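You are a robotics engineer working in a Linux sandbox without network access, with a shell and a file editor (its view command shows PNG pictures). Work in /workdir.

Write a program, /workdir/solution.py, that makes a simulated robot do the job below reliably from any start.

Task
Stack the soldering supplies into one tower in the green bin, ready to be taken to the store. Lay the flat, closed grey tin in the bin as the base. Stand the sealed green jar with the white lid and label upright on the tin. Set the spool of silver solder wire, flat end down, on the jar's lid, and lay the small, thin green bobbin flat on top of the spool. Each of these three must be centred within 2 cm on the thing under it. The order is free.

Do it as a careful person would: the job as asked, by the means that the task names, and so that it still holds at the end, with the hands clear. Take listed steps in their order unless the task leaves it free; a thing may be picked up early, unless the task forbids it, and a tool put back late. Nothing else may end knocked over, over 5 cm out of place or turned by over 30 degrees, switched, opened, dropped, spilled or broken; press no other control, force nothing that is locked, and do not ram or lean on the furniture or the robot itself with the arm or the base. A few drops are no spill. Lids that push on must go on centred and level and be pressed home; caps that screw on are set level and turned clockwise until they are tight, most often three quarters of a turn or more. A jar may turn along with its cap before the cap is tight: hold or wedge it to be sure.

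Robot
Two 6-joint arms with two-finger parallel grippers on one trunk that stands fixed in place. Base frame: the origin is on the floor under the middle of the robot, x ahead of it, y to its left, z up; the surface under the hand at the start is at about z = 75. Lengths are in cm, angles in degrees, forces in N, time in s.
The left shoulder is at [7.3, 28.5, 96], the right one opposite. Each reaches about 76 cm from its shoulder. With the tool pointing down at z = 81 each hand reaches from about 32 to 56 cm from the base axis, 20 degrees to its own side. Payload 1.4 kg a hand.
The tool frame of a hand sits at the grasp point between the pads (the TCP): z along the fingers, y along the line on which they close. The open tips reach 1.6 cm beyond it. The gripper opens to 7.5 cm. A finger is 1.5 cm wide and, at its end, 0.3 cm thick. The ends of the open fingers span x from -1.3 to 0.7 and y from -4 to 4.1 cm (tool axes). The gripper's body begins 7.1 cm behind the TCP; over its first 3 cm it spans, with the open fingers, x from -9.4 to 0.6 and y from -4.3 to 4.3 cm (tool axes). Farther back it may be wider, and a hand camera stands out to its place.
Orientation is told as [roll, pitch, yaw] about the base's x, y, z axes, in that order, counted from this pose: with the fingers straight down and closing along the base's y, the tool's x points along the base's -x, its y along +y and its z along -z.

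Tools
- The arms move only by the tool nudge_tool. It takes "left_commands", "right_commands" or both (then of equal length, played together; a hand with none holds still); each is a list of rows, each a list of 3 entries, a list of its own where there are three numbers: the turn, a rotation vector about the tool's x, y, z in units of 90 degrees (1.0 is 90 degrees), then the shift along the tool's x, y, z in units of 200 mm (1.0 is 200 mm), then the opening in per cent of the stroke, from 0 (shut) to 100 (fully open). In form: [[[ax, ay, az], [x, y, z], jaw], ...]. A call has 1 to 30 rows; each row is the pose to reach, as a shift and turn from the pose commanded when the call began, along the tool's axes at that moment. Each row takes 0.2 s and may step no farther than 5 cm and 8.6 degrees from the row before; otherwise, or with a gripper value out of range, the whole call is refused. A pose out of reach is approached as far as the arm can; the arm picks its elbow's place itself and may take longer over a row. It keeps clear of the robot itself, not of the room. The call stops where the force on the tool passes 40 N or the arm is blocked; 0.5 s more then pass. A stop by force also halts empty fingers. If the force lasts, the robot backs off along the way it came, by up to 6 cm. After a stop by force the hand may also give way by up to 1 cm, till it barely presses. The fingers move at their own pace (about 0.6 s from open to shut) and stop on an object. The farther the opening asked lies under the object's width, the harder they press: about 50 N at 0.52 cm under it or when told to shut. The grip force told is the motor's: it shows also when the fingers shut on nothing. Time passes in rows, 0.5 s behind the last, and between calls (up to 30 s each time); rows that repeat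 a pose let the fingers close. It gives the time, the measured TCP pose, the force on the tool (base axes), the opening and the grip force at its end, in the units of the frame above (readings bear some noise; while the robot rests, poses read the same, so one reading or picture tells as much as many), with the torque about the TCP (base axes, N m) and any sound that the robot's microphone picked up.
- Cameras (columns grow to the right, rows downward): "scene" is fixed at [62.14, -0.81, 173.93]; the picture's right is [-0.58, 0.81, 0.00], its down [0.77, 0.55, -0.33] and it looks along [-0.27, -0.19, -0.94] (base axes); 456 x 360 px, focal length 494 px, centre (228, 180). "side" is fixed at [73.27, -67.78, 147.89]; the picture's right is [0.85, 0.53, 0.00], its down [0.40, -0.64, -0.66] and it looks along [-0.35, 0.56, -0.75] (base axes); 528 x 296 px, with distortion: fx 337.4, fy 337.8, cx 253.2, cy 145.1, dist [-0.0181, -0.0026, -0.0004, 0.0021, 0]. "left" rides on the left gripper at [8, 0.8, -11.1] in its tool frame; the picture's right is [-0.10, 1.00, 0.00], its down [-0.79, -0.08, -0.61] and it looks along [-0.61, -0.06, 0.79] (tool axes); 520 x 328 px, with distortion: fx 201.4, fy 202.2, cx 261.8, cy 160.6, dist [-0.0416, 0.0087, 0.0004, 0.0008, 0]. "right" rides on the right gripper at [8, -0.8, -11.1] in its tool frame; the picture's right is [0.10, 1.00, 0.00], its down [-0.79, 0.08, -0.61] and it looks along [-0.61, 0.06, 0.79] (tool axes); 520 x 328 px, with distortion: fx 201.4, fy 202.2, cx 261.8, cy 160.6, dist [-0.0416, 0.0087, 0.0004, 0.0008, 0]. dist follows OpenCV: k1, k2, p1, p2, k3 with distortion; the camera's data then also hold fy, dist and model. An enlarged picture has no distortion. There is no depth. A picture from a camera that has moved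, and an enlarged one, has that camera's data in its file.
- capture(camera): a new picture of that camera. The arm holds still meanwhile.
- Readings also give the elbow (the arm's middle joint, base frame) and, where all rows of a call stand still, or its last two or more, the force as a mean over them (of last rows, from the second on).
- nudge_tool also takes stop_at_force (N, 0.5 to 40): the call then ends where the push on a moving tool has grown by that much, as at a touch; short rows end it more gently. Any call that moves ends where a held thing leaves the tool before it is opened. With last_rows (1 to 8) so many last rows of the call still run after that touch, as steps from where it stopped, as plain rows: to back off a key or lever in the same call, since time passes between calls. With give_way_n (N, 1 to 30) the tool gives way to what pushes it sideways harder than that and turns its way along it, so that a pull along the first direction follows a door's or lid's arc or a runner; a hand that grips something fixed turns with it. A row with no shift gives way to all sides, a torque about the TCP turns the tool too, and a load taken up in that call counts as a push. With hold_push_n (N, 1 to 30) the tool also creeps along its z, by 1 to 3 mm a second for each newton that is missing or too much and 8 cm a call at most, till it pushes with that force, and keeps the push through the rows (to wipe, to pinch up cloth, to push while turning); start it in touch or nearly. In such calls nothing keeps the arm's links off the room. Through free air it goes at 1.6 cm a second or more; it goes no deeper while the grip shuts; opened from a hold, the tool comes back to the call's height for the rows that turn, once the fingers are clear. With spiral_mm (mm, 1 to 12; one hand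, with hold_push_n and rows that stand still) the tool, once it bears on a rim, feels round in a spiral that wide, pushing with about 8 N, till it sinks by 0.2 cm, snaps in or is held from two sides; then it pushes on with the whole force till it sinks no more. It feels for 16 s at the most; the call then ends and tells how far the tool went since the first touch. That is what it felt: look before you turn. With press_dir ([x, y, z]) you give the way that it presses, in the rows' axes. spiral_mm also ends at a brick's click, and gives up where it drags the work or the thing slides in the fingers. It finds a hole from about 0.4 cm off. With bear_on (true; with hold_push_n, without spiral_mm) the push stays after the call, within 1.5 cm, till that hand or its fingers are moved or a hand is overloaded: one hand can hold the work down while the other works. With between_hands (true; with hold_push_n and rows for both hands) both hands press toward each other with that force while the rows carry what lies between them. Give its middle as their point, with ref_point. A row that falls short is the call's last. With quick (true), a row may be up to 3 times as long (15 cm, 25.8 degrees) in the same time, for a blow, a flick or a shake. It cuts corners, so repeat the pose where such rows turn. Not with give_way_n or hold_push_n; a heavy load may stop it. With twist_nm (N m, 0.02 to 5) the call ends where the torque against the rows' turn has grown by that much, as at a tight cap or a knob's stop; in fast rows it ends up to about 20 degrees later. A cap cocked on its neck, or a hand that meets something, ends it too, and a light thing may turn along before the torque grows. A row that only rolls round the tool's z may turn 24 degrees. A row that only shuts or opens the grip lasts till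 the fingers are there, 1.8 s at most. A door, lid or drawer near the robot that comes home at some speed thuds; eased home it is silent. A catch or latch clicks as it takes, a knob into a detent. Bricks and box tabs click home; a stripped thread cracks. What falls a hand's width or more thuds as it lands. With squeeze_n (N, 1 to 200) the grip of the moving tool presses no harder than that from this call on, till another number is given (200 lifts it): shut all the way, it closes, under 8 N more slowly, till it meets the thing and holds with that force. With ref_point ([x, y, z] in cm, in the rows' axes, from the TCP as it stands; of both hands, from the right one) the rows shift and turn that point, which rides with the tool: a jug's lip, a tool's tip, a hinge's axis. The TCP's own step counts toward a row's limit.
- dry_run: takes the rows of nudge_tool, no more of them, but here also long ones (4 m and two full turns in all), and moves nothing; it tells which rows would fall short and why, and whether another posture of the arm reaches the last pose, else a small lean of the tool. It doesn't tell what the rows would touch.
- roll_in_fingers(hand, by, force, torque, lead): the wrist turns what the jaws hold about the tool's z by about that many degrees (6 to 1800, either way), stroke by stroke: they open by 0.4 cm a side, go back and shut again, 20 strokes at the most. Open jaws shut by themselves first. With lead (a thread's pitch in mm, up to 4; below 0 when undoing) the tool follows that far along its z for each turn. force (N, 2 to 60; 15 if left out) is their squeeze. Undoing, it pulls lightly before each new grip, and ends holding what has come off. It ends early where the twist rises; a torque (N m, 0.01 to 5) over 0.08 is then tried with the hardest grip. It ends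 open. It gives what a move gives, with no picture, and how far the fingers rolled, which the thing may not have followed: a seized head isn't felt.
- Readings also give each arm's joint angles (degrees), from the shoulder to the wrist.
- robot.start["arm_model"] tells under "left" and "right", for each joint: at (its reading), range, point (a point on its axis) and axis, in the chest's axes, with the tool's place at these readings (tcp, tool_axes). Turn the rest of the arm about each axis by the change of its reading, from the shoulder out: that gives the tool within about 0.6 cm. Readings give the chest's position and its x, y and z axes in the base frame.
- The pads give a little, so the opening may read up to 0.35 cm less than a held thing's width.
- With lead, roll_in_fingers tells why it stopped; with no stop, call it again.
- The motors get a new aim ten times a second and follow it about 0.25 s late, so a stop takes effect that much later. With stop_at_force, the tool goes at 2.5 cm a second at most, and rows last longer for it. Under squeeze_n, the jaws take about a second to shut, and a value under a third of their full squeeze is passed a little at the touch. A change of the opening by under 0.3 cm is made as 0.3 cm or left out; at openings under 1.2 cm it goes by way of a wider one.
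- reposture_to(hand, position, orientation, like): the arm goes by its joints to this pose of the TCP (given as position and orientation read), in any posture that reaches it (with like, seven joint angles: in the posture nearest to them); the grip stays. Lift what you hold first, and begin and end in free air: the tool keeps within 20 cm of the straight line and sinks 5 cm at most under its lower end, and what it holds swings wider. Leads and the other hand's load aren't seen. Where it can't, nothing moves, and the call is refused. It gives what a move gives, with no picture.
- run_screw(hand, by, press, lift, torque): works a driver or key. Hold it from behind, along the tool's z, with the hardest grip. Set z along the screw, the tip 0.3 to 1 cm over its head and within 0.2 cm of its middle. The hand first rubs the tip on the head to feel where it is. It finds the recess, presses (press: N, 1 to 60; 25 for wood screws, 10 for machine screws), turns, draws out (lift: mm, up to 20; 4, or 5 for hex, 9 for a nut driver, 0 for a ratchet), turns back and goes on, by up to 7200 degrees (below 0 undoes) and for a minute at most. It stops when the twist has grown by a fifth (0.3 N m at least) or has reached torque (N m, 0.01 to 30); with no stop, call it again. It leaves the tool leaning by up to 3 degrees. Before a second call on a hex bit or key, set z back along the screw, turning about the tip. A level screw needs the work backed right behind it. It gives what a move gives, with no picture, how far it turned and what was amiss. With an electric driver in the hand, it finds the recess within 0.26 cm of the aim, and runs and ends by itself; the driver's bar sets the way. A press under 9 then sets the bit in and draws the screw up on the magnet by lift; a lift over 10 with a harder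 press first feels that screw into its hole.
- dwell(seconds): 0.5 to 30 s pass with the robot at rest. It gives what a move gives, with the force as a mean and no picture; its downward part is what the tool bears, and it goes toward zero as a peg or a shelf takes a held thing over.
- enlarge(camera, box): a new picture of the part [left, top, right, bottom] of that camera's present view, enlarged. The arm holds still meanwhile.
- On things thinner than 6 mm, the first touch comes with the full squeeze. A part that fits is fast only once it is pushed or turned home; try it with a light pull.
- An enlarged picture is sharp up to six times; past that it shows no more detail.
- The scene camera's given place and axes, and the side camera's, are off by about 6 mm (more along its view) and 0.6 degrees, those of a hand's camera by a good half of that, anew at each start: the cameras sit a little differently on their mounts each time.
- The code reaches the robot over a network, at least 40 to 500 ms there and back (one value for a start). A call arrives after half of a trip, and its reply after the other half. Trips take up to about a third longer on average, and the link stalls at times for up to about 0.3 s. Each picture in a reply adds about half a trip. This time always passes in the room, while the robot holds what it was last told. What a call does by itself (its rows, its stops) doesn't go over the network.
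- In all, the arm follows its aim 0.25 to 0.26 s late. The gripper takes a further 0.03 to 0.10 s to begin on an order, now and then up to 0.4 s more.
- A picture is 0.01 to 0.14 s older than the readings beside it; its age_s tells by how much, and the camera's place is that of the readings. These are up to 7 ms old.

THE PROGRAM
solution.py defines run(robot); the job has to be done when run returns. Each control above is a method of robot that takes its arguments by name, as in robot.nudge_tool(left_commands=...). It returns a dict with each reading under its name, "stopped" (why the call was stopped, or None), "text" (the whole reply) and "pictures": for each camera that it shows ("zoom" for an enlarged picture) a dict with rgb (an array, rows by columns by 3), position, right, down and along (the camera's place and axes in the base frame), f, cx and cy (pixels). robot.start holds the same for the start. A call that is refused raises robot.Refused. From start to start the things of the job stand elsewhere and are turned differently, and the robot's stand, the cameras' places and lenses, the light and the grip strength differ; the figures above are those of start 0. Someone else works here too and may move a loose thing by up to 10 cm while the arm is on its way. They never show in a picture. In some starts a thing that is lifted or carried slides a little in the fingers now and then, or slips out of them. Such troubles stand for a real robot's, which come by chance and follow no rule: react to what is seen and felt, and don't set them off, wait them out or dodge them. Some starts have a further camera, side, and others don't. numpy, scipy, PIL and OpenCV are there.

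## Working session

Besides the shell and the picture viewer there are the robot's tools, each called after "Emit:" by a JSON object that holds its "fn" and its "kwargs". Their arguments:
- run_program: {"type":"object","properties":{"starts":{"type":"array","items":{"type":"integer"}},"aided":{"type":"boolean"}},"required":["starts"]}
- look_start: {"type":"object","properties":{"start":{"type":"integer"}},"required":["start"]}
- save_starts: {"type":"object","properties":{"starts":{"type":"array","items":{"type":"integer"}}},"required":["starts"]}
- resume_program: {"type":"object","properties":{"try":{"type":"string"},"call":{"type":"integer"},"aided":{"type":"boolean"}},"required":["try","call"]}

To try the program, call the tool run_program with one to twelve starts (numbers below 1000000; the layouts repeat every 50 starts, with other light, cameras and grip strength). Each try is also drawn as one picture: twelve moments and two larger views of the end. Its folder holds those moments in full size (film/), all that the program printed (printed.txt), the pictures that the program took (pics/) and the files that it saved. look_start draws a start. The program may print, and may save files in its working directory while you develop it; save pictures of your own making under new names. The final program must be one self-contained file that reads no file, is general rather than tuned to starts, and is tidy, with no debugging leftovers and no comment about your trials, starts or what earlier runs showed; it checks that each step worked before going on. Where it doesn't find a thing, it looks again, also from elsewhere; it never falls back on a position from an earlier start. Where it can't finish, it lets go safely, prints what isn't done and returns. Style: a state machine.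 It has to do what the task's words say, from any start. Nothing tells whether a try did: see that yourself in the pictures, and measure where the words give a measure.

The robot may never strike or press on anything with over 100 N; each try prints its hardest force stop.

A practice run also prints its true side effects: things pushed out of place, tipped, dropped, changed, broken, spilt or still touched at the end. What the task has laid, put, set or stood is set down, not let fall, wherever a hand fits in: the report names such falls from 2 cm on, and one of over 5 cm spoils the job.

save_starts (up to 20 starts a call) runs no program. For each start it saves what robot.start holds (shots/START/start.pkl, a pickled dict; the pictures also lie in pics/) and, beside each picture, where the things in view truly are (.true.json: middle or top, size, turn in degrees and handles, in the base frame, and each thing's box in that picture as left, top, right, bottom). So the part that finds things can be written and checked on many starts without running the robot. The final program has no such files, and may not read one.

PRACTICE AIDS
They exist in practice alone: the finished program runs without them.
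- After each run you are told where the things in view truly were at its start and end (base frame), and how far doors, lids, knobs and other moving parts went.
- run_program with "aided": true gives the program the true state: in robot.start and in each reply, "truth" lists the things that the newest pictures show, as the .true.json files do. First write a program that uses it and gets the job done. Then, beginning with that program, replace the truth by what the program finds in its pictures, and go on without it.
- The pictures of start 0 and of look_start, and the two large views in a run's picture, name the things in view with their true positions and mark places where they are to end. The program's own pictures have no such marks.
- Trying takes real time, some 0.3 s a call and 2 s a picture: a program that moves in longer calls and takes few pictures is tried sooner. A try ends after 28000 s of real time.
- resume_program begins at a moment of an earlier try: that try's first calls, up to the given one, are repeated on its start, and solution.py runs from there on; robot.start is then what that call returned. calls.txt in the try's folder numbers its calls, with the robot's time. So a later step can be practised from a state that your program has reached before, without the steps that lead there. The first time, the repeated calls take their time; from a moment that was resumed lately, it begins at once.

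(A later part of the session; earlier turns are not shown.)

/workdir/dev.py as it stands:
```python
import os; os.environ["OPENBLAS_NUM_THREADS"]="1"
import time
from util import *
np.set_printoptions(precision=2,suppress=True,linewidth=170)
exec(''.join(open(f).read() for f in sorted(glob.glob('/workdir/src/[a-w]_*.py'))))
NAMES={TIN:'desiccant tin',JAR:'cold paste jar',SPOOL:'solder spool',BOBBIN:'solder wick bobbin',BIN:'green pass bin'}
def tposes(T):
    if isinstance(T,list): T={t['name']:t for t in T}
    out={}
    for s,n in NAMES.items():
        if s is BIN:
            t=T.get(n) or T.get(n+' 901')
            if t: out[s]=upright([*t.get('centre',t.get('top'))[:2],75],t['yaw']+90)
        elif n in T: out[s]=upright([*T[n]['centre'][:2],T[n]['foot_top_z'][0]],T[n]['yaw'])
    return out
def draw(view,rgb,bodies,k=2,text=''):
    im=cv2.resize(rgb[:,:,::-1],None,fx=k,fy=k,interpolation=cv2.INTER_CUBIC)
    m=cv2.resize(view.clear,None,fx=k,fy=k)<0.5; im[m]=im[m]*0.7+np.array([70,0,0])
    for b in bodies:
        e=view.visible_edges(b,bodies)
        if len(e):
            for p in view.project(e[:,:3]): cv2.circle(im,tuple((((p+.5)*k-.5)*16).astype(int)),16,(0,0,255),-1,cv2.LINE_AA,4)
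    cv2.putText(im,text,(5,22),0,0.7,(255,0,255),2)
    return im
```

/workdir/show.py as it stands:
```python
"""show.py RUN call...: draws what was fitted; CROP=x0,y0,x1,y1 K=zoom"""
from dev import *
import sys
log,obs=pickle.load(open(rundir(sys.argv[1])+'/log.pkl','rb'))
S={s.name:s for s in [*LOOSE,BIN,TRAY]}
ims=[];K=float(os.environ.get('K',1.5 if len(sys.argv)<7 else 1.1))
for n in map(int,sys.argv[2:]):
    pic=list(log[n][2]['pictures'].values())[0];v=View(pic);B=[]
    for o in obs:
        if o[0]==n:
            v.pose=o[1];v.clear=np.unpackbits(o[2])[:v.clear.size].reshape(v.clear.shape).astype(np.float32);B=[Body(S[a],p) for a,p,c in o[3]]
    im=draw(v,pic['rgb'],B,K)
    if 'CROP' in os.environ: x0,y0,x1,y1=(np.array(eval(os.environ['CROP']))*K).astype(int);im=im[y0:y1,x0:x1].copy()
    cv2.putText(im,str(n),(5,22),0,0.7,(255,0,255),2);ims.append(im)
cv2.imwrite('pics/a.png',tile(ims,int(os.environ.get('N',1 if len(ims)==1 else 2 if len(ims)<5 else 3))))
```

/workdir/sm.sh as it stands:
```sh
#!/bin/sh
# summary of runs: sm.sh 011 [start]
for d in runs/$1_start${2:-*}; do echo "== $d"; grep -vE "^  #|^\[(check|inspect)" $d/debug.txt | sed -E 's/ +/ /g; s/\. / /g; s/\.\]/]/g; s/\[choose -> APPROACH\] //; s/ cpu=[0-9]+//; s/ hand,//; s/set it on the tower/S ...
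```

```bash
cd /workdir && W=150 ./sm.sh 037 50913; awk '/spool: set it on the tower/{p=1} p' runs/037_start50913/debug.txt | cut -c1-200 | sed -n 1,32p; grep -E "^\[(check|inspect)" runs/037_start50913/debug.txt | tail -4
```

```text
== runs/037_start50913
[survey -> CHOOSE] t=25 front 31.2 bin[70.3 0.5 75 ] tin[ 60.9 -20.7 75 ] bob[ 44.6 -12.3 75 ] tra[65.5 35.4 75 ] jar[52.2 -1.6 75 ] spo[50.3 7.5 75 ]
right jar: RELAY t=25 cost 1.4 take [52 -2 78 46 25 0] leave [37 -0 78 43 25 0]
left spool: RELAY t=70 cost 1.5 take [ 50 8 78 -27 20 0] leave [ 49 12 78 -23 20 0]
right bin: SLIDE t=118 cost 4.9 take [64 -7 81 4 44 0] leave [49 -7 81 4 44 0]
right tin: STACK t=160 cost 3.2 take [ 61 -21 77 32 25 0] leave [53 -0 77 14 25 0]
[grasp -> CHOOSE] t=168
right tin: STACK t=168 cost 3.4 take [ 63 -28 77 32 30 0] leave [54 -0 77 64 30 0]
right jar: STACK t=209 cost 0.4 take [37 -1 78 42 30 0] leave [54 0 80 31 30 0]
 TEXT right joints allow a turn about the tool's z of: [120.0, -120.0] / chest position: [-0.01, 0.01, 95.99] / chest axes: [[1.0, 0.0, 0.0], [0.0, 1.
GRASP: the right arm stopped in row 8 (right hand): the held thing left the tool; the commanded pose is now the measured one
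[survey -> CHOOSE] t=240 front 31.2 bin[55.5 0.2 75 ] bob[ 44.6 -12.4 75 ] tra[65.1 34.3 75 ] spo[49.3 11.8 75 ] tin[54.1 0.4 75.4] jar[36.5 -0.7 75 ]
left jar: STACK t=240 cost 1.3 take [ 36 -0 78 -45 30 0] leave [ 54 1 80 -47 30 0]
left spool: STACK t=285 cost 1.3 take [ 49 12 78 -83 30 0] leave [ 54 1 86 -32 30 0]
right bobbin: STACK t=323 cost 1.7 take [ 44 -13 77 38 34 0] leave [53 1 89 32 34 0]
right bin: SLIDE t=366 cost 1.2 take [48 -8 81 4 32 0] leave [61 -8 81 4 32 0]
The tower stands in the bin.
left hand, spool: set it on the tower
[choose -> APPROACH] t=285 cpu=28 cost 1.3 take [ 49.  12.  78. -83.  30.   0.] leave [ 54.   1.  86. -32.  30.   0.]
  #145 l to(1) [ 48.4  12.7  85.  -82.8  30.    0. ] err [-0.2  0.1 -0.5] 0.6 lead [-0.   0.1  0.8] [-0.8 -0.1 -0.1]
  #146 look [0.2 0.1 0.2] [-0.9 -0.3  0. ] bin m0.84 s0.7 | bob? m0.69 s0.2 | spo m0.91 s1.0 | tin? m0.00 s0.1 | jar m0.79 s0.5
  #147 l to(1) [ 49.3  12.4  82.7 -82.8  30.    0. ] err [ 0.2 -0.1 -0.3] 0.5 lead [ 0.1 -0.1 -0. ] [-0.1  0.3  0.1]
  #148 l to(1) [ 49.3  12.4  81.4 -82.8  30.    0. ] err [ 0.4 -0.2  0.4] 0.7 lead [-0.3  0.1 -0.4] [-0.2  1.  -0.1]
  #149 look [0.1 0.1 0.1] [-0.1 -0.1  0.2] bin m0.86 s0.5 | spo m0.94 s1.0 | jar m0.76 s0.7
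  #150 l to(1) [ 49.3  12.4  81.  -82.8  30.    0. ] err [-0.1  0.2 -0.2] 0.5 lead [-0.2 -0.1 -0.2] [-0.5  0.9 -0.4]
  #151 l to(1) [ 49.3  12.4  78.5 -82.8  30.    0. ] err [0.1 0.  0.1] 0.3 lead [-0.3 -0.1 -0.2] [-0.6  0.6 -0.4]
  #152 l to(1) [ 49.3  12.4  77.9 -82.8  30.    0. ] err [ 0.1 -0.   0.1] 0.2 lead [-0.4 -0.1 -0.4] [-0.6  0.4 -0.2]
  #153 jaws 0.0 -> 5.82 F33.6 z77.55
  #154 l to(1) [ 49.2  12.4  80.5 -82.9  30.   -0.1] err [ 0.3 -0.1  0.1] 0.9 lead [ 0.8 -0.5  1.8] [-1.4 -1.8 -0.2]
  #155 l to(2) [ 52.5   1.2  91.3 -31.7  30.    0. ] err [ 0.  -0.1 -0.4] 0.4 lead [ 0.6 -0.4  1.5] [-1.6 -2.   0.1]
  #156 look [-0.2 -0.4 -0.1] [ 1.4  0.8 -0.2] bin m0.87 s0.5 | bob m0.95 s1.0 | tra? m0.00 s0.1 | tin? m0.00 s0.5 | jar m0.74 s0.7 | HELD m0.97 tilt1
  #157 l to(1) [ 53.6   1.   91.5 -31.7  29.6   0. ] err [-0.  -0.2 -0.4] 0.6 lead [ 0.8 -0.2  1.5] [-2.  -1.8 -0.1]
  #158 l to(1) [ 53.6   1.   90.  -31.7  29.6   0. ] err [ 0.1 -0.1  0.3] 0.2 lead [ 0.7 -0.1  1.2] [-2.2 -1.7 -0. ]
  #159 look [-0.1 -0.1 -0. ] [-0.   0.1 -0.1] bin m0.92 s0.5 | bob m0.99 s0.9 | tra? m0.00 s0.1 | tin? m0.00 s0.4 | jar m0.80 s0.7 | HELD m0.96 tilt1
  #160 l to(1) [ 53.7   1.1  89.5 -31.7  29.7   0. ] err [-0.   0.  -0.6] 0.6 lead [ 0.7 -0.2  1.8] [-2.2 -2.3  0. ]
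  #161 l to(1) [ 53.7   1.1  88.9 -31.7  29.7   0. ] err [ 0.  0. -0.] 0.3 lead [ 0.7 -0.2  1.9] [-2.  -2.5  0.1]
  #163 down [-0.57  0.35  0.22] [-0.2 -0.8 -0.3]
  #164 jaws 7.5 -> 7.47 F0.0 z88.95
  #165 l to(1) [ 53.3   1.3  93.3 -31.7  29.1  -0.1] err [-0.1 -0.1 -0.7] 0.5 lead [0.1 0.2 0.3] [-0.2  0.3  0. ]
  #166 l to(1) [ 52.8   1.3  93.8 -31.7  30.    0. ] err [-0.1 -0.1 -0.7] 0.6 lead [0.  0.  1.1] [-0.9 -0.8  0.2]
  #167 look [ 0.1  0.1 -0.1] [-0.  -0.2  0.1] bin m0.90 s0.7 | bob m0.97 s1.0 | tra? m0.00 s0.1 | tin? m0.00 s0.4 | jar? m0.00 s0.2 | spo m0.94 s1.0
[check -> CHOOSE] t=323 cpu=29 tin[54.   0.3 75.4]  jar[53.7  0.8 76.8]  spo[53.3  1.1 83.1]
right hand, bobbin: set it on the tower
[choose -> APPROACH] t=323 cpu=29 cost 1.7 take [ 44. -13.  77.  38.  34.   0.] leave [53.  1. 89. 32. 34.  0.]
  #168 l to(1) [26. 50. 95. 35.  5.  0.] err [-0.1 -0.2 -0.1] 0.6 lead [ 0.1  0.3 -0. ] [-1.1  0.3 -0. ]
  #169 r to(1) [ 43.3 -13.2  85.   38.5  34.    0. ] err [0.1 0.1 0.1] 0.3 lead [ 0.1  0.2 -0.2] [ 0.1 -0.   0.5]
  #170 look [ 0.2 -0.1  0.3] [ 0.3 -0.3 -0.5] bin m1.00 s0.6 | bob m0.96 s1.0 | tra? m0.69 s0.2 | jar? m0.00 s0.4 | spo m0.91 s0.5
  #171 r to(1) [ 44.2 -12.9  79.6  38.5  34.    0. ] err [-0.2  0.2 -0.3] 0.3 lead [-0.2 -0.2 -0.5] [-0.3  0.5  0.3]
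  #172 r to(1) [ 44.2 -12.9  78.3  38.5  34.    0. ] err [-0.   0.1  0.1] 0.2 lead [-0.2 -0.3 -0.6] [-0.2  0.6  0.2]
[check -> CHOOSE] t=323 cpu=29 tin[54.   0.3 75.4]  jar[53.7  0.8 76.8]  spo[53.3  1.1 83.1]
[check -> CHOOSE] t=366 cpu=31 tin[53.9  0.1 75.4]  jar[53.6  0.6 76.8]  spo[53.5  1.2 83.1]  bob[53.4  1.2 87.1]
[check -> CHOOSE] t=398 cpu=32 tin[66.3  0.4 75.4]  jar[66.2  0.9 76.8]  spo[65.5  1.7 83.1]  bob[65.8  1.3 87.1]
[inspect -> FINISH] t=403 cpu=33 tin[66.3  0.4 75.4]  jar[66.2  0.9 76.8]  spo[65.5  1.7 83.1]  bob[65.8  1.3 87.1]
```

Emit:
{"fn": "run_program", "kwargs": {"starts": [60015,60117,60218,60320,60423,60524,60625,60726,60827,60928,61029,61133]}}

```text
start 60015: the program ran to its end; ended at 158 s after 106 calls; force stops 0; side effects: none; picture: runs/038_start60015/film.png
truly, at the start (base frame, cm): desiccant tin middle [45.4, -33.9, 75.7], turned -61.0 degrees; green pass bin 901 top [55.0, -9.6, 75.4], turned -86.0 degrees; cold paste jar middle [37.0, -11.6, 78.0], turned -30.0 degrees; solder spool middle [34.1, 6.6, 77.0], turned 151.0 degrees; solder wick bobbin middle [28.3, -19.4, 75.4], turned 69.0 degrees; lid middle [37.0, -11.6, 80.6], turned -30.0 degrees; small transformer middle [50.3, 22.0, 77.7], turned -88.0 degrees; green pass bin middle [55.0, -9.6, 78.0], turned -86.0 degrees; black antistatic tray middle [50.0, 25.4, 76.2], turned -83.0 degrees; small transformer middle [49.8, 28.9, 77.7], turned -79.0 degrees; pin headers box middle [50.0, -70.0, 78.0], turned -60.0 degrees
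truly, at the end (base frame, cm): desiccant tin middle [53.3, -9.7, 76.1], turned 53.0 degrees; green pass bin 901 top [55.0, -9.6, 75.4], turned -86.0 degrees; cold paste jar middle [53.3, -9.8, 79.8], turned -37.0 degrees; solder spool middle [53.2, -9.9, 85.1], turned 123.0 degrees; solder wick bobbin middle [53.1, -9.8, 87.6], turned 37.0 degrees; small transformer middle [49.8, 28.9, 77.7], turned -79.0 degrees; pin headers box middle [50.0, -70.0, 78.0], turned -60.0 degrees; black antistatic tray middle [50.0, 25.4, 76.2], turned -83.0 degrees; small transformer middle [50.3, 22.0, 77.7], turned -88.0 degrees
The tower stands in the bin.

start 60117: the program ran to its end; ended at 257 s after 162 calls; force stops 0; side effects: none; picture: runs/038_start60117/film.png
truly, at the start (base frame, cm): desiccant tin middle [61.8, -5.4, 75.7], turned -97.0 degrees; green pass bin 901 top [55.0, 12.5, 75.4], turned -86.0 degrees; cold paste jar middle [37.0, 10.5, 78.0], turned -30.0 degrees; solder spool middle [35.2, 26.6, 77.0], turned -6.0 degrees; solder wick bobbin middle [41.9, -9.6, 75.4], turned -104.0 degrees; lid middle [37.0, 10.5, 80.6], turned -30.0 degrees; green pass bin middle [55.0, 12.5, 78.0], turned -86.0 degrees; small transformer middle [50.3, 44.1, 77.7], turned -88.0 degrees; black antistatic tray middle [50.0, 47.5, 76.2], turned -83.0 degrees; small transformer middle [49.8, 51.0, 77.7], turned -79.0 degrees
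truly, at the end (base frame, cm): desiccant tin middle [53.3, 12.6, 76.1], turned 4.0 degrees; green pass bin 901 top [55.0, 12.5, 75.4], turned -86.0 degrees; cold paste jar middle [53.1, 12.9, 79.8], turned -18.0 degrees; solder spool middle [52.8, 12.7, 85.1], turned -53.0 degrees; solder wick bobbin middle [52.7, 12.8, 87.6], turned -77.0 degrees; small transformer middle [49.8, 51.0, 77.7], turned -79.0 degrees; small transformer middle [50.3, 44.1, 77.7], turned -88.0 degrees; black antistatic tray middle [50.0, 47.5, 76.2], turned -83.0 degrees; pin headers box middle [50.0, -75.0, 78.0], turned -60.0 degrees
RESULT RAKE bank 52.0 from [61.  -6.1] planned [-7.4 -2.8] got [-8.8 -2.4]
CARRY: the left arm stopped in row 4 (left hand): the held thing left the tool; the commanded pose is now the measured one
The tower stands in the bin.

start 60218: the program ran to its end; ended at 241 s after 135 calls; force stops 0; side effects: none; picture: runs/038_start60218/film.png
truly, at the start (base frame, cm): desiccant tin middle [59.5, 2.4, 75.7], turned 38.0 degrees; green pass bin 901 top [50.0, 21.8, 75.4], turned -86.0 degrees; cold paste jar middle [32.0, 19.8, 78.0], turned -30.0 degrees; solder spool middle [26.1, 35.5, 77.0], turned 62.0 degrees; solder wick bobbin middle [37.0, -1.2, 75.4], turned -133.0 degrees; lid middle [32.0, 19.8, 80.6], turned -30.0 degrees; green pass bin middle [50.0, 21.8, 78.0], turned -86.0 degrees; small transformer middle [45.3, 53.4, 77.7], turned -88.0 degrees; black antistatic tray middle [45.0, 56.8, 76.2], turned -83.0 degrees; small transformer middle [44.8, 60.3, 77.7], turned -79.0 degrees; pin headers box middle [45.0, -70.0, 78.0], turned -60.0 degrees
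truly, at the end (base frame, cm): desiccant tin middle [48.3, 21.8, 76.1], turned -56.0 degrees; green pass bin 901 top [50.0, 21.8, 75.4], turned -86.0 degrees; cold paste jar middle [48.1, 22.1, 79.8], turned -4.0 degrees; solder spool middle [48.0, 22.0, 85.1], turned -25.0 degrees; solder wick bobbin middle [48.0, 22.1, 87.6], turned -99.0 degrees; small transformer middle [45.3, 53.4, 77.7], turned -88.0 degrees; small transformer middle [44.8, 60.3, 77.7], turned -79.0 degrees; black antistatic tray middle [45.0, 56.8, 76.2], turned -83.0 degrees; pin headers box middle [45.0, -70.0, 78.0], turned -60.0 degrees; lid middle [48.1, 22.1, 82.4], turned -4.0 degrees; green pass bin middle [50.0, 21.8, 78.0], turned -86.0 degrees
The tower stands in the bin.

start 60320: the program ran to its end; ended at 167 s after 106 calls; force stops 0; side effects: none; picture: runs/038_start60320/film.png
truly, at the start (base frame, cm): desiccant tin middle [49.4, -35.4, 75.7], turned 20.0 degrees; green pass bin 901 top [60.0, -13.5, 75.4], turned -86.0 degrees; cold paste jar middle [42.0, -15.5, 78.0], turned -30.0 degrees; solder spool middle [33.3, -4.9, 77.0], turned -162.0 degrees; solder wick bobbin middle [38.8, -23.9, 75.4], turned 4.0 degrees; lid middle [42.0, -15.5, 80.6], turned -30.0 degrees; small transformer middle [55.3, 18.1, 77.7], turned -88.0 degrees; black antistatic tray middle [55.0, 21.5, 76.2], turned -83.0 degrees; small transformer middle [54.8, 25.0, 77.7], turned -79.0 degrees; green pass bin middle [60.0, -13.5, 78.0], turned -86.0 degrees
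truly, at the end (base frame, cm): desiccant tin middle [60.4, -13.9, 76.1], turned 4.0 degrees; green pass bin 901 top [60.0, -13.5, 75.4], turned -86.0 degrees; cold paste jar middle [60.1, -14.3, 79.8], turned -51.0 degrees; solder spool middle [60.2, -14.8, 85.1], turned 172.0 degrees; solder wick bobbin middle [60.4, -14.9, 87.6], turned 9.0 degrees; pin headers box middle [55.0, -75.0, 78.0], turned -60.0 degrees; small transformer middle [54.8, 25.0, 77.7], turned -79.0 degrees; black antistatic tray middle [55.0, 21.5, 76.2], turned -83.0 degrees
The tower stands in the bin.

start 60423: the program ran to its end; ended at 233 s after 131 calls; force stops 0; side effects: none; picture: runs/038_start60423/film.png
truly, at the start (base frame, cm): desiccant tin middle [56.3, -16.8, 75.7], turned 25.0 degrees; green pass bin 901 top [55.0, -2.4, 75.4], turned -86.0 degrees; cold paste jar middle [37.0, -4.4, 78.0], turned -30.0 degrees; solder spool middle [41.3, 12.9, 77.0], turned 158.0 degrees; solder wick bobbin middle [44.3, -25.7, 75.4], turned -69.0 degrees; lid middle [37.0, -4.4, 80.6], turned -30.0 degrees; small transformer middle [50.3, 29.2, 77.7], turned -88.0 degrees; green pass bin middle [55.0, -2.4, 78.0], turned -86.0 degrees; black antistatic tray middle [50.0, 32.6, 76.2], turned -83.0 degrees; small transformer middle [49.8, 36.1, 77.7], turned -79.0 degrees
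truly, at the end (base frame, cm): desiccant tin middle [53.5, -2.6, 76.1], turned 64.0 degrees; green pass bin 901 top [55.0, -2.4, 75.4], turned -86.0 degrees; cold paste jar middle [53.5, -2.8, 79.8], turned -39.0 degrees; solder spool middle [53.6, -2.9, 85.1], turned 157.0 degrees; solder wick bobbin middle [53.5, -2.9, 87.6], turned -45.0 degrees; small transformer middle [49.8, 36.1, 77.7], turned -79.0 degrees; pin headers box middle [50.0, -65.0, 78.0], turned -60.0 degrees; black antistatic tray middle [50.0, 32.6, 76.2], turned -83.0 degrees; small transformer middle [50.3, 29.2, 77.7], turned -88.0 degrees
CARRY: the right arm stopped in row 5 (right hand): the held thing left the tool; the commanded pose is now the measured one
The tower stands in the bin.

start 60524: the program ran to its end; ended at 162 s after 106 calls; force stops 0; side effects: none; picture: runs/038_start60524/film.png
truly, at the start (base frame, cm): desiccant tin middle [59.8, -25.6, 75.7], turned 29.0 degrees; green pass bin 901 top [55.0, -4.2, 75.4], turned -86.0 degrees; cold paste jar middle [37.0, -6.2, 78.0], turned -30.0 degrees; solder spool middle [37.9, 7.1, 77.0], turned -117.0 degrees; solder wick bobbin middle [30.2, -31.2, 75.4], turned 93.0 degrees; lid middle [37.0, -6.2, 80.6], turned -30.0 degrees; green pass bin middle [55.0, -4.2, 78.0], turned -86.0 degrees; small transformer middle [50.3, 27.4, 77.7], turned -88.0 degrees; black antistatic tray middle [50.0, 30.8, 76.2], turned -83.0 degrees; small transformer middle [49.8, 34.3, 77.7], turned -79.0 degrees
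truly, at the end (base frame, cm): desiccant tin middle [55.5, -3.7, 76.1], turned 64.0 degrees; green pass bin 901 top [55.0, -4.2, 75.4], turned -86.0 degrees; cold paste jar middle [55.1, -4.0, 79.8], turned -41.0 degrees; solder spool middle [55.0, -4.3, 85.1], turned -139.0 degrees; solder wick bobbin middle [54.9, -4.3, 87.6], turned 80.0 degrees; small transformer middle [49.8, 34.3, 77.7], turned -79.0 degrees; black antistatic tray middle [50.0, 30.8, 76.2], turned -83.0 degrees; small transformer middle [50.3, 27.4, 77.7], turned -88.0 degrees; pin headers box middle [50.0, -75.0, 78.0], turned -60.0 degrees
The tower stands in the bin.

start 60625: the program ran to its end; ended at 370 s after 221 calls; force stops 0; side effects: none; picture: runs/038_start60625/film.png
truly, at the start (base frame, cm): desiccant tin middle [54.1, -2.7, 75.7], turned 119.0 degrees; green pass bin 901 top [50.0, 20.7, 75.4], turned -86.0 degrees; cold paste jar middle [32.0, 18.7, 78.0], turned -30.0 degrees; solder spool middle [38.7, 34.7, 77.0], turned 87.0 degrees; solder wick bobbin middle [24.6, 2.6, 75.4], turned -23.0 degrees; lid middle [32.0, 18.7, 80.6], turned -30.0 degrees; green pass bin middle [50.0, 20.7, 78.0], turned -86.0 degrees; pin headers box middle [45.0, -70.0, 78.0], turned -60.0 degrees; small transformer middle [45.3, 52.3, 77.7], turned -88.0 degrees; black antistatic tray middle [45.0, 55.7, 76.2], turned -83.0 degrees; small transformer middle [44.8, 59.2, 77.7], turned -79.0 degrees
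truly, at the end (base frame, cm): desiccant tin middle [50.6, 20.2, 76.1], turned 126.0 degrees; green pass bin 901 top [49.6, 20.7, 75.4], turned -85.0 degrees; cold paste jar middle [50.1, 20.6, 79.8], turned 0.0 degrees; solder spool middle [42.7, 23.7, 78.4], turned -174.0 degrees; solder wick bobbin middle [24.6, 2.6, 75.4], turned -23.0 degrees; small transformer middle [45.3, 52.3, 77.7], turned -88.0 degrees; small transformer middle [44.8, 59.2, 77.7], turned -79.0 degrees; black antistatic tray middle [45.0, 55.7, 76.2], turned -83.0 degrees; pin headers box middle [45.0, -70.0, 78.0], turned -60.0 degrees; lid middle [50.1, 20.6, 82.4], turned 0.0 degrees; green pass bin middle [49.6, 20.7, 78.0], turned -85.0 degrees
RESULT RAKE bank 0.0 from [53.6 -2.1] planned [-1.7 -4. ] got [-3.6 -4.7]
CARRY: the left arm stopped in row 6 (left hand): the held thing left the tool; the commanded pose is now the measured one
CARRY: the left arm stopped in row 12 (left hand): the held thing left the tool; the commanded pose is now the measured one
Not found: the spool.
Not done: the spool is not in its place in the tower.
Not done: the bobbin is not in its place in the tower.

start 60726: the program ran to its end; ended at 220 s after 112 calls; force stops 0; side effects: none; picture: runs/038_start60726/film.png
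truly, at the start (base frame, cm): desiccant tin middle [49.4, -11.7, 75.7], turned -40.0 degrees; green pass bin 901 top [55.0, 17.3, 75.4], turned -86.0 degrees; cold paste jar middle [37.0, 15.3, 78.0], turned -30.0 degrees; solder spool middle [36.6, 31.5, 77.0], turned 73.0 degrees; solder wick bobbin middle [37.1, -9.6, 75.4], turned -62.0 degrees; lid middle [37.0, 15.3, 80.6], turned -30.0 degrees; green pass bin middle [55.0, 17.3, 78.0], turned -86.0 degrees; pin headers box middle [50.0, -65.0, 78.0], turned -60.0 degrees; small transformer middle [50.3, 48.9, 77.7], turned -88.0 degrees
truly, at the end (base frame, cm): desiccant tin middle [53.6, 17.0, 76.1], turned -56.0 degrees; green pass bin 901 top [55.0, 17.3, 75.4], turned -86.0 degrees; cold paste jar middle [53.7, 17.2, 79.8], turned -21.0 degrees; solder spool middle [53.2, 17.2, 85.1], turned 55.0 degrees; solder wick bobbin middle [53.2, 17.3, 87.6], turned -25.0 degrees; small transformer middle [50.3, 48.9, 77.7], turned -88.0 degrees; small transformer middle [49.8, 55.8, 77.7], turned -79.0 degrees; black antistatic tray middle [50.0, 52.3, 76.2], turned -83.0 degrees; pin headers box middle [50.0, -65.0, 78.0], turned -60.0 degrees; lid middle [53.7, 17.2, 82.4], turned -21.0 degrees
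The tower stands in the bin.

start 60827: the program ran to its end; ended at 265 s after 168 calls; force stops 0; side effects: none; picture: runs/038_start60827/film.png
truly, at the start (base frame, cm): desiccant tin middle [48.8, -12.9, 75.7], turned -140.0 degrees; green pass bin 901 top [55.0, 9.8, 75.4], turned -86.0 degrees; cold paste jar middle [37.0, 7.8, 78.0], turned -30.0 degrees; solder spool middle [27.9, 17.3, 77.0], turned -114.0 degrees; solder wick bobbin middle [32.5, -18.1, 75.4], turned -21.0 degrees; lid middle [37.0, 7.8, 80.6], turned -30.0 degrees; green pass bin middle [55.0, 9.8, 78.0], turned -86.0 degrees; pin headers box middle [50.0, -70.0, 78.0], turned -60.0 degrees; small transformer middle [50.3, 41.4, 77.7], turned -88.0 degrees; black antistatic tray middle [50.0, 44.8, 76.2], turned -83.0 degrees
truly, at the end (base frame, cm): desiccant tin middle [53.2, 9.4, 76.1], turned 124.0 degrees; cold paste jar middle [53.1, 9.7, 79.8], turned -18.0 degrees; solder spool middle [53.0, 9.7, 85.1], turned -78.0 degrees; solder wick bobbin middle [52.8, 9.8, 87.6], turned 15.0 degrees; small transformer middle [49.8, 48.3, 77.7], turned -79.0 degrees; small transformer middle [50.3, 41.4, 77.7], turned -88.0 degrees; black antistatic tray middle [50.0, 44.8, 76.2], turned -83.0 degrees; pin headers box middle [50.0, -70.0, 78.0], turned -60.0 degrees
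CARRY: the right arm stopped in row 6 (right hand): the held thing left the tool; the commanded pose is now the measured one
CARRY: the left arm stopped in row 5 (left hand): the held thing left the tool; the commanded pose is now the measured one
The tower stands in the bin.

start 60928: the program ran to its end; ended at 189 s after 120 calls; force stops 0; side effects: none; picture: runs/038_start60928/film.png
truly, at the start (base frame, cm): desiccant tin middle [55.6, -6.4, 75.7], turned -95.0 degrees; green pass bin 901 top [50.0, 18.8, 75.4], turned -86.0 degrees; cold paste jar middle [32.0, 16.8, 78.0], turned -30.0 degrees; solder spool middle [33.7, 31.9, 77.0], turned 57.0 degrees; solder wick bobbin middle [40.0, 2.6, 75.4], turned -37.0 degrees; lid middle [32.0, 16.8, 80.6], turned -30.0 degrees; green pass bin middle [50.0, 18.8, 78.0], turned -86.0 degrees; small transformer middle [45.3, 50.4, 77.7], turned -88.0 degrees; black antistatic tray middle [45.0, 53.8, 76.2], turned -83.0 degrees; pin headers box middle [45.0, -70.0, 78.0], turned -60.0 degrees; small transformer middle [44.8, 57.3, 77.7], turned -79.0 degrees
truly, at the end (base frame, cm): desiccant tin middle [48.3, 18.7, 76.1], turned -46.0 degrees; green pass bin 901 top [50.0, 18.8, 75.4], turned -86.0 degrees; cold paste jar middle [48.3, 18.8, 79.8], turned -21.0 degrees; solder spool middle [47.8, 18.8, 85.1], turned 39.0 degrees; solder wick bobbin middle [47.8, 18.8, 87.6], turned 3.0 degrees; small transformer middle [45.3, 50.4, 77.7], turned -88.0 degrees; black antistatic tray middle [45.0, 53.8, 76.2], turned -83.0 degrees; pin headers box middle [45.0, -70.0, 78.0], turned -60.0 degrees; lid middle [48.3, 18.8, 82.4], turned -21.0 degrees; green pass bin middle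 [50.0, 18.8, 78.0], turned -86.0 degrees
RESULT RAKE bank -40.0 from [55.  -6.9] planned [-4.9  4.6] got [-7.5  4.9]
The tower stands in the bin.

start 61029: the program ran to its end; ended at 303 s after 186 calls; force stops 0; side effects: none; picture: runs/038_start61029/film.png
truly, at the start (base frame, cm): desiccant tin middle [57.0, -19.0, 75.7], turned 26.0 degrees; green pass bin 901 top [67.2, 5.0, 75.4], turned -86.0 degrees; cold paste jar middle [49.2, 3.0, 78.0], turned -30.0 degrees; solder spool middle [50.2, 20.1, 77.0], turned -60.0 degrees; solder wick bobbin middle [39.7, -14.1, 75.4], turned -91.0 degrees; lid middle [49.2, 3.0, 80.6], turned -30.0 degrees; green pass bin middle [67.2, 5.0, 78.0], turned -86.0 degrees; pin headers box middle [50.0, -70.0, 78.0], turned -60.0 degrees
truly, at the end (base frame, cm): desiccant tin middle [60.9, 4.4, 76.1], turned 172.0 degrees; green pass bin 901 top [64.2, 4.6, 75.4], turned -87.0 degrees; cold paste jar middle [60.7, 4.8, 79.8], turned -11.0 degrees; solder spool middle [60.4, 4.7, 85.1], turned -44.0 degrees; solder wick bobbin middle [60.6, 4.8, 87.6], turned -33.0 degrees; pin headers box middle [50.0, -70.0, 78.0], turned -60.0 degrees; small transformer middle [62.0, 43.5, 77.7], turned -79.0 degrees; black antistatic tray middle [62.2, 40.0, 76.2], turned -83.0 degrees; small transformer middle [62.5, 36.6, 77.7], turned -88.0 degrees
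CARRY: the right arm stopped in row 8 (right hand): the held thing left the tool; the commanded pose is now the measured one
CARRY: the left arm stopped in row 6 (left hand): the held thing left the tool; the commanded pose is now the measured one
The tower stands in the bin.

start 61133: the program ran to its end; ended at 294 s after 178 calls; force stops 0; side effects: none; picture: runs/038_start61133/film.png
truly, at the start (base frame, cm): desiccant tin middle [64.3, -24.6, 75.7], turned 118.0 degrees; green pass bin 901 top [69.1, 0.0, 75.4], turned -86.0 degrees; cold paste jar middle [51.1, -2.0, 78.0], turned -30.0 degrees; solder spool middle [44.1, 19.7, 77.0], turned 148.0 degrees; solder wick bobbin middle [38.9, -12.0, 75.4], turned -97.0 degrees; lid middle [51.1, -2.0, 80.6], turned -30.0 degrees; pin headers box middle [50.0, -75.0, 78.0], turned -60.0 degrees
truly, at the end (base frame, cm): desiccant tin middle [64.8, -0.4, 76.1], turned -175.0 degrees; green pass bin 901 top [66.7, -0.1, 75.4], turned -85.0 degrees; cold paste jar middle [64.7, -0.4, 79.8], turned -30.0 degrees; solder spool middle [64.7, -0.6, 85.1], turned 130.0 degrees; solder wick bobbin middle [64.4, -1.0, 87.6], turned -93.0 degrees; pin headers box middle [50.0, -75.0, 78.0], turned -60.0 degrees; small transformer middle [63.9, 38.5, 77.7], turned -79.0 degrees; black antistatic tray middle [64.1, 35.0, 76.2], turned -83.0 degrees
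RESULT RAKE bank 52.0 from [ 64.5 -25.4] planned [-5.7 -4.1] got [-7.6 -3.6]
The tower stands in the bin.
```

```bash
cd /workdir && W=150 ./sm.sh 038 60625 | grep -v TEXT; awk '/spool: set it on the tower/{p=1} p' runs/038_start60625/debug.txt | cut -c1-190 | sed -n 1,40p | grep -v TEXT
```

```text
== runs/038_start60625
[survey -> CHOOSE] t=20 front 19.2 bin[49.5 21.3 75 ] tra[44.7 52.4 75 ] tin[53.6 -2.1 75 ] bob[24 3.3 75 ] spo[38.3 35.3 75 ] jar[31.6 19.3 75 ] moun
right tin: RAKE t=20 cost 9.1 take [54 3 77 29 40 0] leave [50 -2 77 29 40 0]
RESULT RAKE bank 0.0 from [53.6 -2.1] planned [-1.7 -4 ] got [-3.6 -4.7]
left tin: STACK t=46 cost 5.3 take [ 50 -6 77 -58 30 0] leave [ 49 22 77 -56 30 0]
left jar: STACK t=88 cost 0.2 take [ 31 19 78 -38 25 0] leave [ 49 22 80 -12 25 0]
left spool: STACK t=124 cost 1.1 take [38 35 78 67 25 0] leave [ 49 22 86 -12 25 0]
CARRY: the left arm stopped in row 6 (left hand): the held thing left the tool; the commanded pose is now the measured one
[survey -> CHOOSE] t=151 front 19.2 bin[49.5 21.3 75 ] tra[44.9 53.7 75 ] bob[24.1 3.2 75 ] tin[49.4 21.3 75.4] jar[49.2 21.6 76.8] spo[40.3 35.3 75 ]
left spool: STACK t=151 cost 2.4 take [ 40 36 78 -68 25 0] leave [ 49 22 86 -11 25 0]
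CARRY: the left arm stopped in row 12 (left hand): the held thing left the tool; the commanded pose is now the measured one
[survey -> CHOOSE] t=226 front 19.2 bin[49.2 21.4 75 ] tra[44.8 56.1 75 ] bob[24.1 3.3 75 ] tin[49.1 21.4 75.4] jar[49.8 21.3 76.8] mounts [[7.7, 0.67
[survey -> CHOOSE] t=273 front 19.2 bin[49.2 21.2 75 ] tra[44.6 55.3 75 ] bob[24.2 3.4 75 ] tin[49.1 21.3 75.4] jar[49.8 21.3 76.8] mounts [[7.7, 0.67
[survey -> CHOOSE] t=319 front 19.2 bin[49.3 21.1 75 ] tra[45.1 51.9 75 ] bob[24.2 3.4 75 ] tin[49.2 21.2 75.4] jar[50 21.2 76.8] mounts [[7.7, 0.67, 
[survey -> CHOOSE] t=366 front 19.2 bin[49.4 21.2 75 ] tra[45.1 54.7 75 ] bob[24.2 3.4 75 ] tin[49.3 21.3 75.4] jar[50 21.3 76.8] mounts [[7.7, 0.67, 
[reconsider -> CHOOSE] t=366
Not found: the spool.
Not done: the spool is not in its place in the tower.
Not done: the bobbin is not in its place in the tower.
left hand, spool: set it on the tower
[choose -> APPROACH] t=124 cpu=10 cost 1.1 take [38. 35. 78. 67. 25.  0.] leave [ 49.  22.  86. -12.  25.   0.]
  #72 l to(1) [37.1 34.9 85.  66.9 25.   0. ] err [-0.3 -0.  -0. ] 0.3 lead [-0.1  0.2  0.2] [ 0.4 -0.2  0.7]
  #73 look [ 0.1 -0.6  0.1] [-1.  -0.7 -0.1] bin m0.98 s0.4 | tra m0.81 s0.5 | spo m0.93 s1.0 | tin m0.87 s0.2 | jar? m0.79 s0.2
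  #74 l to(1) [38.2 35.  82.7 66.9 25.   0. ] err [-0. -0. -0.] 0.4 lead [ 0.4  0.3 -0.2] [ 0.7 -0.3 -0.1]
  #75 l to(1) [38.2 35.  81.4 66.9 25.   0. ] err [0.6 0.1 0.3] 0.7 lead [-0.3  0.1 -0.4] [ 0.7  0.4 -0.2]
  #76 look [0. 0. 0.] [-0.   0.1  0.1] bin m1.00 s0.3 | tra? m0.00 s0.2 | spo m0.96 s1.0 | tin m0.96 s0.2 | jar? m0.00 s0.1
  #77 l to(1) [38.2 35.  81.  66.9 25.   0. ] err [0.  0.1 0.1] 0.4 lead [-0.3  0.1 -0.4] [0.6 0.7 0. ]
  #78 l to(1) [38.2 35.  78.5 66.9 25.   0. ] err [-0.1  0.1 -0.1] 0.4 lead [-0.3 -0.  -0.3] [0.3 0.7 0.3]
  #79 l to(1) [38.2 35.  77.9 66.9 25.   0. ] err [-0.3  0.1 -0.1] 0.8 lead [-0.  -0.1 -0.3] [-0.  -0.   0.2]
  #80 jaws 0.0 -> 5.78 F35.6 z77.81
  #81 l to(1) [38.  35.1 80.8 67.1 25.   0.4] err [-0.1  0.  -0.1] 0.5 lead [ 1.  -0.1  1.1] [ 0.2 -2.5 -0.1]
CARRY: the left arm stopped in row 6 (left hand): the held thing left the tool; the commanded pose is now the measured one
  #84 jaws 2.0 -> 1.99 F0.0 z87.49
  #85 l to(1) [38.8 34.9 89.5 65.1 25.8 -0.5] err [ 0.  -0.   0.1] 0.1 lead [0.2 0.  0.6] [ 0.1 -1.   0.1]
  #86 jaws 7.5 -> 7.49 F0.1 z89.78
  #87 look [-0.1  0.  -0. ] [ 0.2 -0.2  0.2] bin m0.90 s0.3 | tra m0.88 s0.9 | tin? m0.00 s0.1 | jar m0.88 s0.2 | spo m0.92 s1.0
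  #88 l to(1) [26. 50. 95. 35.  5.  0.] err [ 0.  -0.1 -0.2] 0.5 lead [0.  0.2 0. ] [-0.3 -0.2 -0.1]
  #90 look [-0.   0.7 -0.2] [ 0.1 -0.2 -0.1] bin m0.91 s1.0 | tra m0.95 s1.0 | bob m0.96 s1.0 | tin? m0.00 s0.5 | jar m0.91 s1.0 | spo m0.72 s1.0
  #90 look [-0.  -0.  -0.4] [-0.5  0.2  0.3] bin m0.95 s0.7 | tra m0.82 s1.0 | bob m0.96 s1.0 | tin? m0.00 s0.2 | jar m0.88 s1.0 | spo m0.78 s0.7
[survey -> CHOOSE] t=151 cpu=11 front 19.2 bin[49.5 21.3 75. ] tra[44.9 53.7 75. ] bob[24.1  3.2 75. ] tin[49.4 21.3 75.4] jar[49.2 21.6 76.8] spo[40.3 35.3 75. ] mounts [[7.7, 0.67, -10.19]
left hand, spool: set it on the tower
[choose -> APPROACH] t=151 cpu=11 cost 2.4 take [ 40.  36.  78. -68.  25.   0.] leave [ 49.  22.  86. -11.  25.   0.]
  #91 l to(1) [ 39.2  35.5  85.  -67.9  25.    0. ] err [-0.1 -0.  -0.1] 0.3 lead [ 0.1 -0.2 -0.1] [-0.4  0.2 -0.3]
  #92 look [ 0.1  0.7 -0. ] [0.5 0.  0.2] bin m0.78 s0.6 | tra? m1.00 s0.2 | bob m0.91 s1.0 | jar m0.92 s0.8 | spo m0.90 s1.0
  #93 l to(1) [ 40.2  35.7  82.7 -67.9  25.    0. ] err [0.3 0.1 0. ] 0.5 lead [-0.3 -0.3 -0.4] [-0.7  0.8  0.2]
  #94 l to(1) [ 40.2  35.7  81.4 -67.9  25.    0. ] err [-0.  -0.1 -0. ] 0.3 lead [-0.3 -0.2 -0.4] [-0.4  0.7  0.2]
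  #95 look [-0. -0.  0.] [ 0.   0.  -0.1] bin m0.82 s0.5 | tra? m0.26 s0.2 | bob m0.94 s0.9 | jar m0.83 s0.7 | spo m0.92 s0.9
  #96 l to(1) [ 40.2  35.7  81.  -67.9  25.    0. ] err [-0.1 -0.2 -0.1] 0.6 lead [-0.2 -0.1 -0.4] [-0.1  0.3  0.4]
  #97 l to(1) [ 40.2  35.7  78.5 -67.9  25.    0. ] err [ 0.1 -0.1  0.1] 0.6 lead [-0.3  0.  -0.4] [0.1 0.8 0.3]
  #98 l to(1) [ 40.2  35.7  77.9 -67.9  25.    0. ] err [-0.2 -0.1 -0. ] 0.3 lead [-0.2  0.1 -0.4] [0.1 0.5 0.2]
  #99 jaws 0.0 -> 5.83 F35.9 z77.68
  #100 l to(1) [ 40.   35.6  80.7 -67.8  24.9  -0.5] err [-0.1  0.  -0.1] 0.4 lead [0.8 0.1 1.2] [ 0.1 -2.   0.1]
CARRY: the left arm stopped in row 12 (left hand): the held thing left the tool; the commanded pose is now the measured one
  #103 jaws 2.0 -> 1.99 F0.2 z91.08
  #104 l to(1) [ 47.   24.3  93.1 -21.6  26.5   0.4] err [-0.  -0.  -0.1] 0.2 lead [ 0.2 -0.   0.9] [-0.1 -1.   0.1]
  #105 jaws 7.5 -> 7.46 F0.0 z93.22
  #106 look [-0.   0.1 -0.3] [-0.  -0.2 -0.5] bin m0.92 s0.8 | tin? m0.00 s0.2 | jar m0.87 s1.0
```

```bash
cd /workdir && grep -E "^  #1(0[7-9]|1[0-9]|2[0-9]|3[0-5]) " runs/038_start60625/debug.txt | cut -c1-110 | head -40; K=1.5 python3 show.py 38/60625 106 108 109 123
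```

```text
  #107 l to(1) [26. 50. 95. 35.  5.  0.] err [ 0.   0.1 -0.1] 0.7 lead [-0.1  0.1 -0. ] [-0.2  0.  -0.1]
  #109 look [ 0.1  0.7 -0.1] [ 0.1 -0.2 -0.1] bin m0.91 s1.0 | tra m0.93 s1.0 | bob m0.96 s1.0 | tin? m0.00 s0
  #109 look [ 0.1 -0.1 -0.4] [-0.4  0.1  0.3] bin m0.98 s0.7 | tra m0.88 s1.0 | bob m0.96 s1.0 | tin? m0.00 s0
  #110 r to(1) [ 39.  -25.6  92.1   5.9   8.    0. ] err [ 0.1  0.  -0.2] 0.7 lead [ 0.3  0.  -0. ] [ 0.3 -0. 
  #111 look [-0.1 -0.   0.3] [ 0.5 -0.5 -0.7] bin m0.99 s0.6 | jar m0.90 s0.4
  #112 r to(1) [ 47.4 -22.3  92.2   9.   18.2   0. ] err [ 0.   0.3 -0.2] 0.3 lead [ 0.3 -0.  -0.1] [ 0.4 -0.2
  #113 look [ 0. -0. -0.] [-0.3  0.  -0.2] bin m1.00 s0.5 | jar? m0.89 s0.2
  #114 r to(1) [ 27.  -15.2  92.2  32.1   8.    0. ] err [-0.3  0.1 -0.1] 0.4 lead [-0.1 -0.3  0.2] [-0. -0. -
  #115 look [ 0. -0.  0.] [-0.4 -0.   0. ] bin? m1.00 s0.1 | tra m0.89 s0.4 | bob m0.95 s1.0
  #116 r to(1) [41.7 -1.3 92.2 36.9 17.1  0. ] err [-0.1  0.2 -0.3] 0.3 lead [-0.  0.  0.] [0.  0.3 0.7]
  #117 look [0.  0.1 0.3] [-1.1 -0.   0.3] bin m0.99 s0.7 | tra m0.95 s0.6 | tin? m0.00 s0.2
  #118 r to(1) [ 36.4 -39.9  92.5 -20.2   8.    0. ] err [-0.   0.2 -0.1] 0.4 lead [ 0.1 -0.3 -0.1] [ 0.7  0.1
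  #119 look [0. 0. 0.] [0. 0. 0.] 
  #120 r to(1) [ 47.3 -37.3  92.5 -11.9  16.8   0. ] err [ 0.1  0.3 -0.2] 0.2 lead [ 0.4 -0.1 -0.1] [ 0.2 -0.1
  #121 look [0. 0. 0.] [0. 0. 0.] 
  #122 r to(1) [ 26. -50.  95. -35.   5.   0.] err [-0.2  0.3 -0. ] 0.5 lead [-0.1 -0.2  0.3] [ 0.1 -0.6 -0.2]
  #123 l to(1) [39.1 25.9 92.1 -8.8  8.   0. ] err [-0.2  0.  -0.1] 0.8 lead [ 0.2 -0.2 -0.1] [-0.2 -0.1 -0.2]
  #124 look [0.2 0.1 0.1] [-0.7  0.2  0.2] bin m1.00 s0.9 | tra m0.56 s0.5 | bob? m0.00 s0.1 | tin? m0.00 s0.5
  #125 l to(1) [ 48.6  22.7  92.2 -11.2  19.7   0. ] err [-0.1 -0.  -0.2] 0.4 lead [ 0.4 -0.1 -0.1] [ 0.1 -0.5
  #126 look [-0.1  0.  -0. ] [0.1 0.2 0.1] bin m0.92 s0.7 | tra? m0.62 s0.2 | tin? m0.00 s0.4 | jar m0.88 s1.0
  #127 l to(1) [ 27.1  15.4  92.2 -34.4   8.    0. ] err [-0.1  0.2 -0.1] 0.2 lead [-0.2  0.   0.2] [0.4 0.1 0
  #128 look [-0.  -0.2  0.3] [ 0.3 -0.2  0.1] bin m0.96 s0.6 | tra? m0.00 s0.1 | bob m0.96 s1.0 | tin? m0.00 s
  #129 l to(1) [ 39.5   3.1  92.4 -37.9  19.4   0. ] err [-0.3  0.1 -0.2] 0.8 lead [ 0.2 -0.3 -0.1] [-0.2 -0.1
  #130 look [-0.   0.2  0.1] [0.3 0.2 0.1] bin m0.91 s0.3 | tin? m0.00 s0.2 | jar m0.91 s0.4
  #131 l to(1) [36.2 40.4 92.5 15.3  8.   0. ] err [ 0.  -0.  -0.1] 0.1 lead [ 0.   0.1 -0.1] [-0.5  0.5 -0.2]
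  #132 look [ 0.2 -0.5 -0.1] [-0.1 -0.5 -0.4] bin m0.93 s0.8 | tra m0.97 s0.9 | tin? m0.00 s0.3 | jar m0.91 s1
  #133 l to(1) [48.9 38.2 92.3  9.  17.8  0. ] err [-0.2  0.  -0.1] 0.6 lead [ 0.2 -0.1 -0.2] [ 0.   0.1 -0.3]
  #134 look [-0.   0.1 -0.2] [-0.1  0.3  0.2] bin m0.87 s0.5 | tra m1.00 s0.5 | tin? m0.00 s0.3 | jar m0.91 s1
  #135 l to(1) [26. 50. 95. 35.  5.  0.] err [-0.  -0.  -0.1] 0.2 lead [-0.3 -0.2  0.2] [-0.4 -0.2 -0.1]Traceback (most recent call last):
  File "/workdir/show.py", line 8, in <module>
    pic=list(log[n][2]['pictures'].values())[0];v=View(pic);B=[]
        ~~~~~~~~~~~~~~~~~~~~~~~~~~~~~~~~~~~~^^^
IndexError: list index out of range
```

View /workdir/pics/a.png

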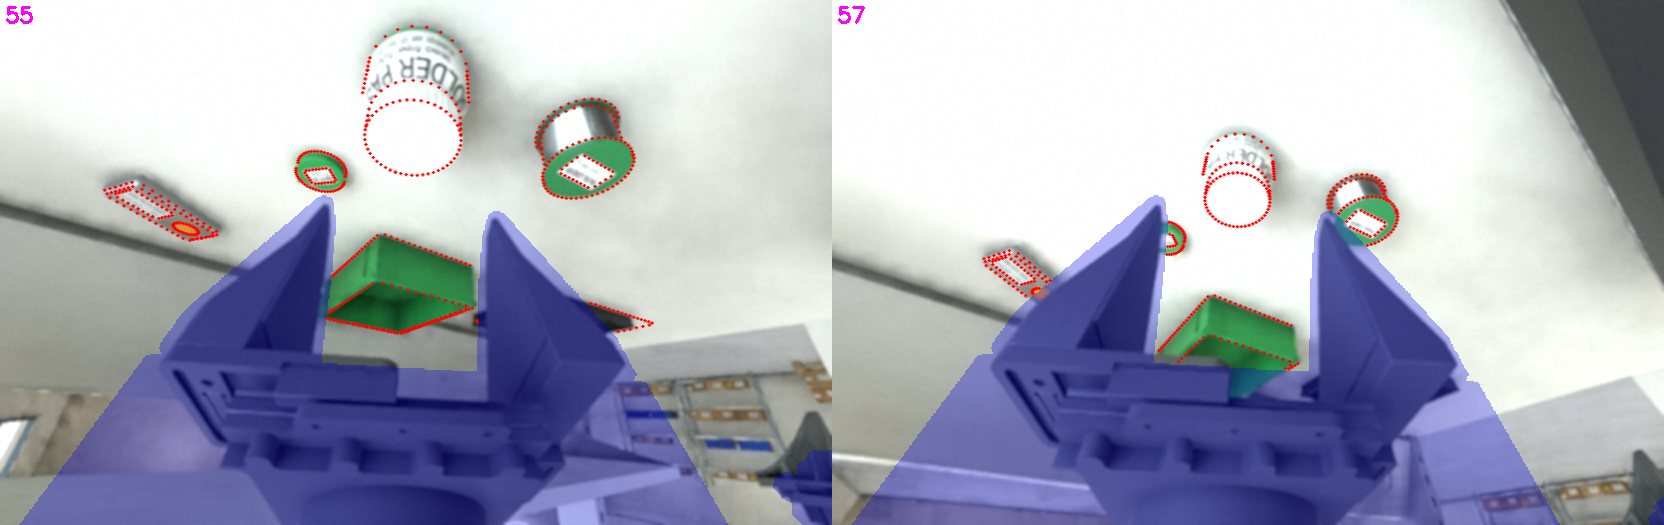

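```bash
cd /workdir && K=1.25 python3 show.py 38/60625 106 108 109 124 126 132
```

```text
(no output)
```

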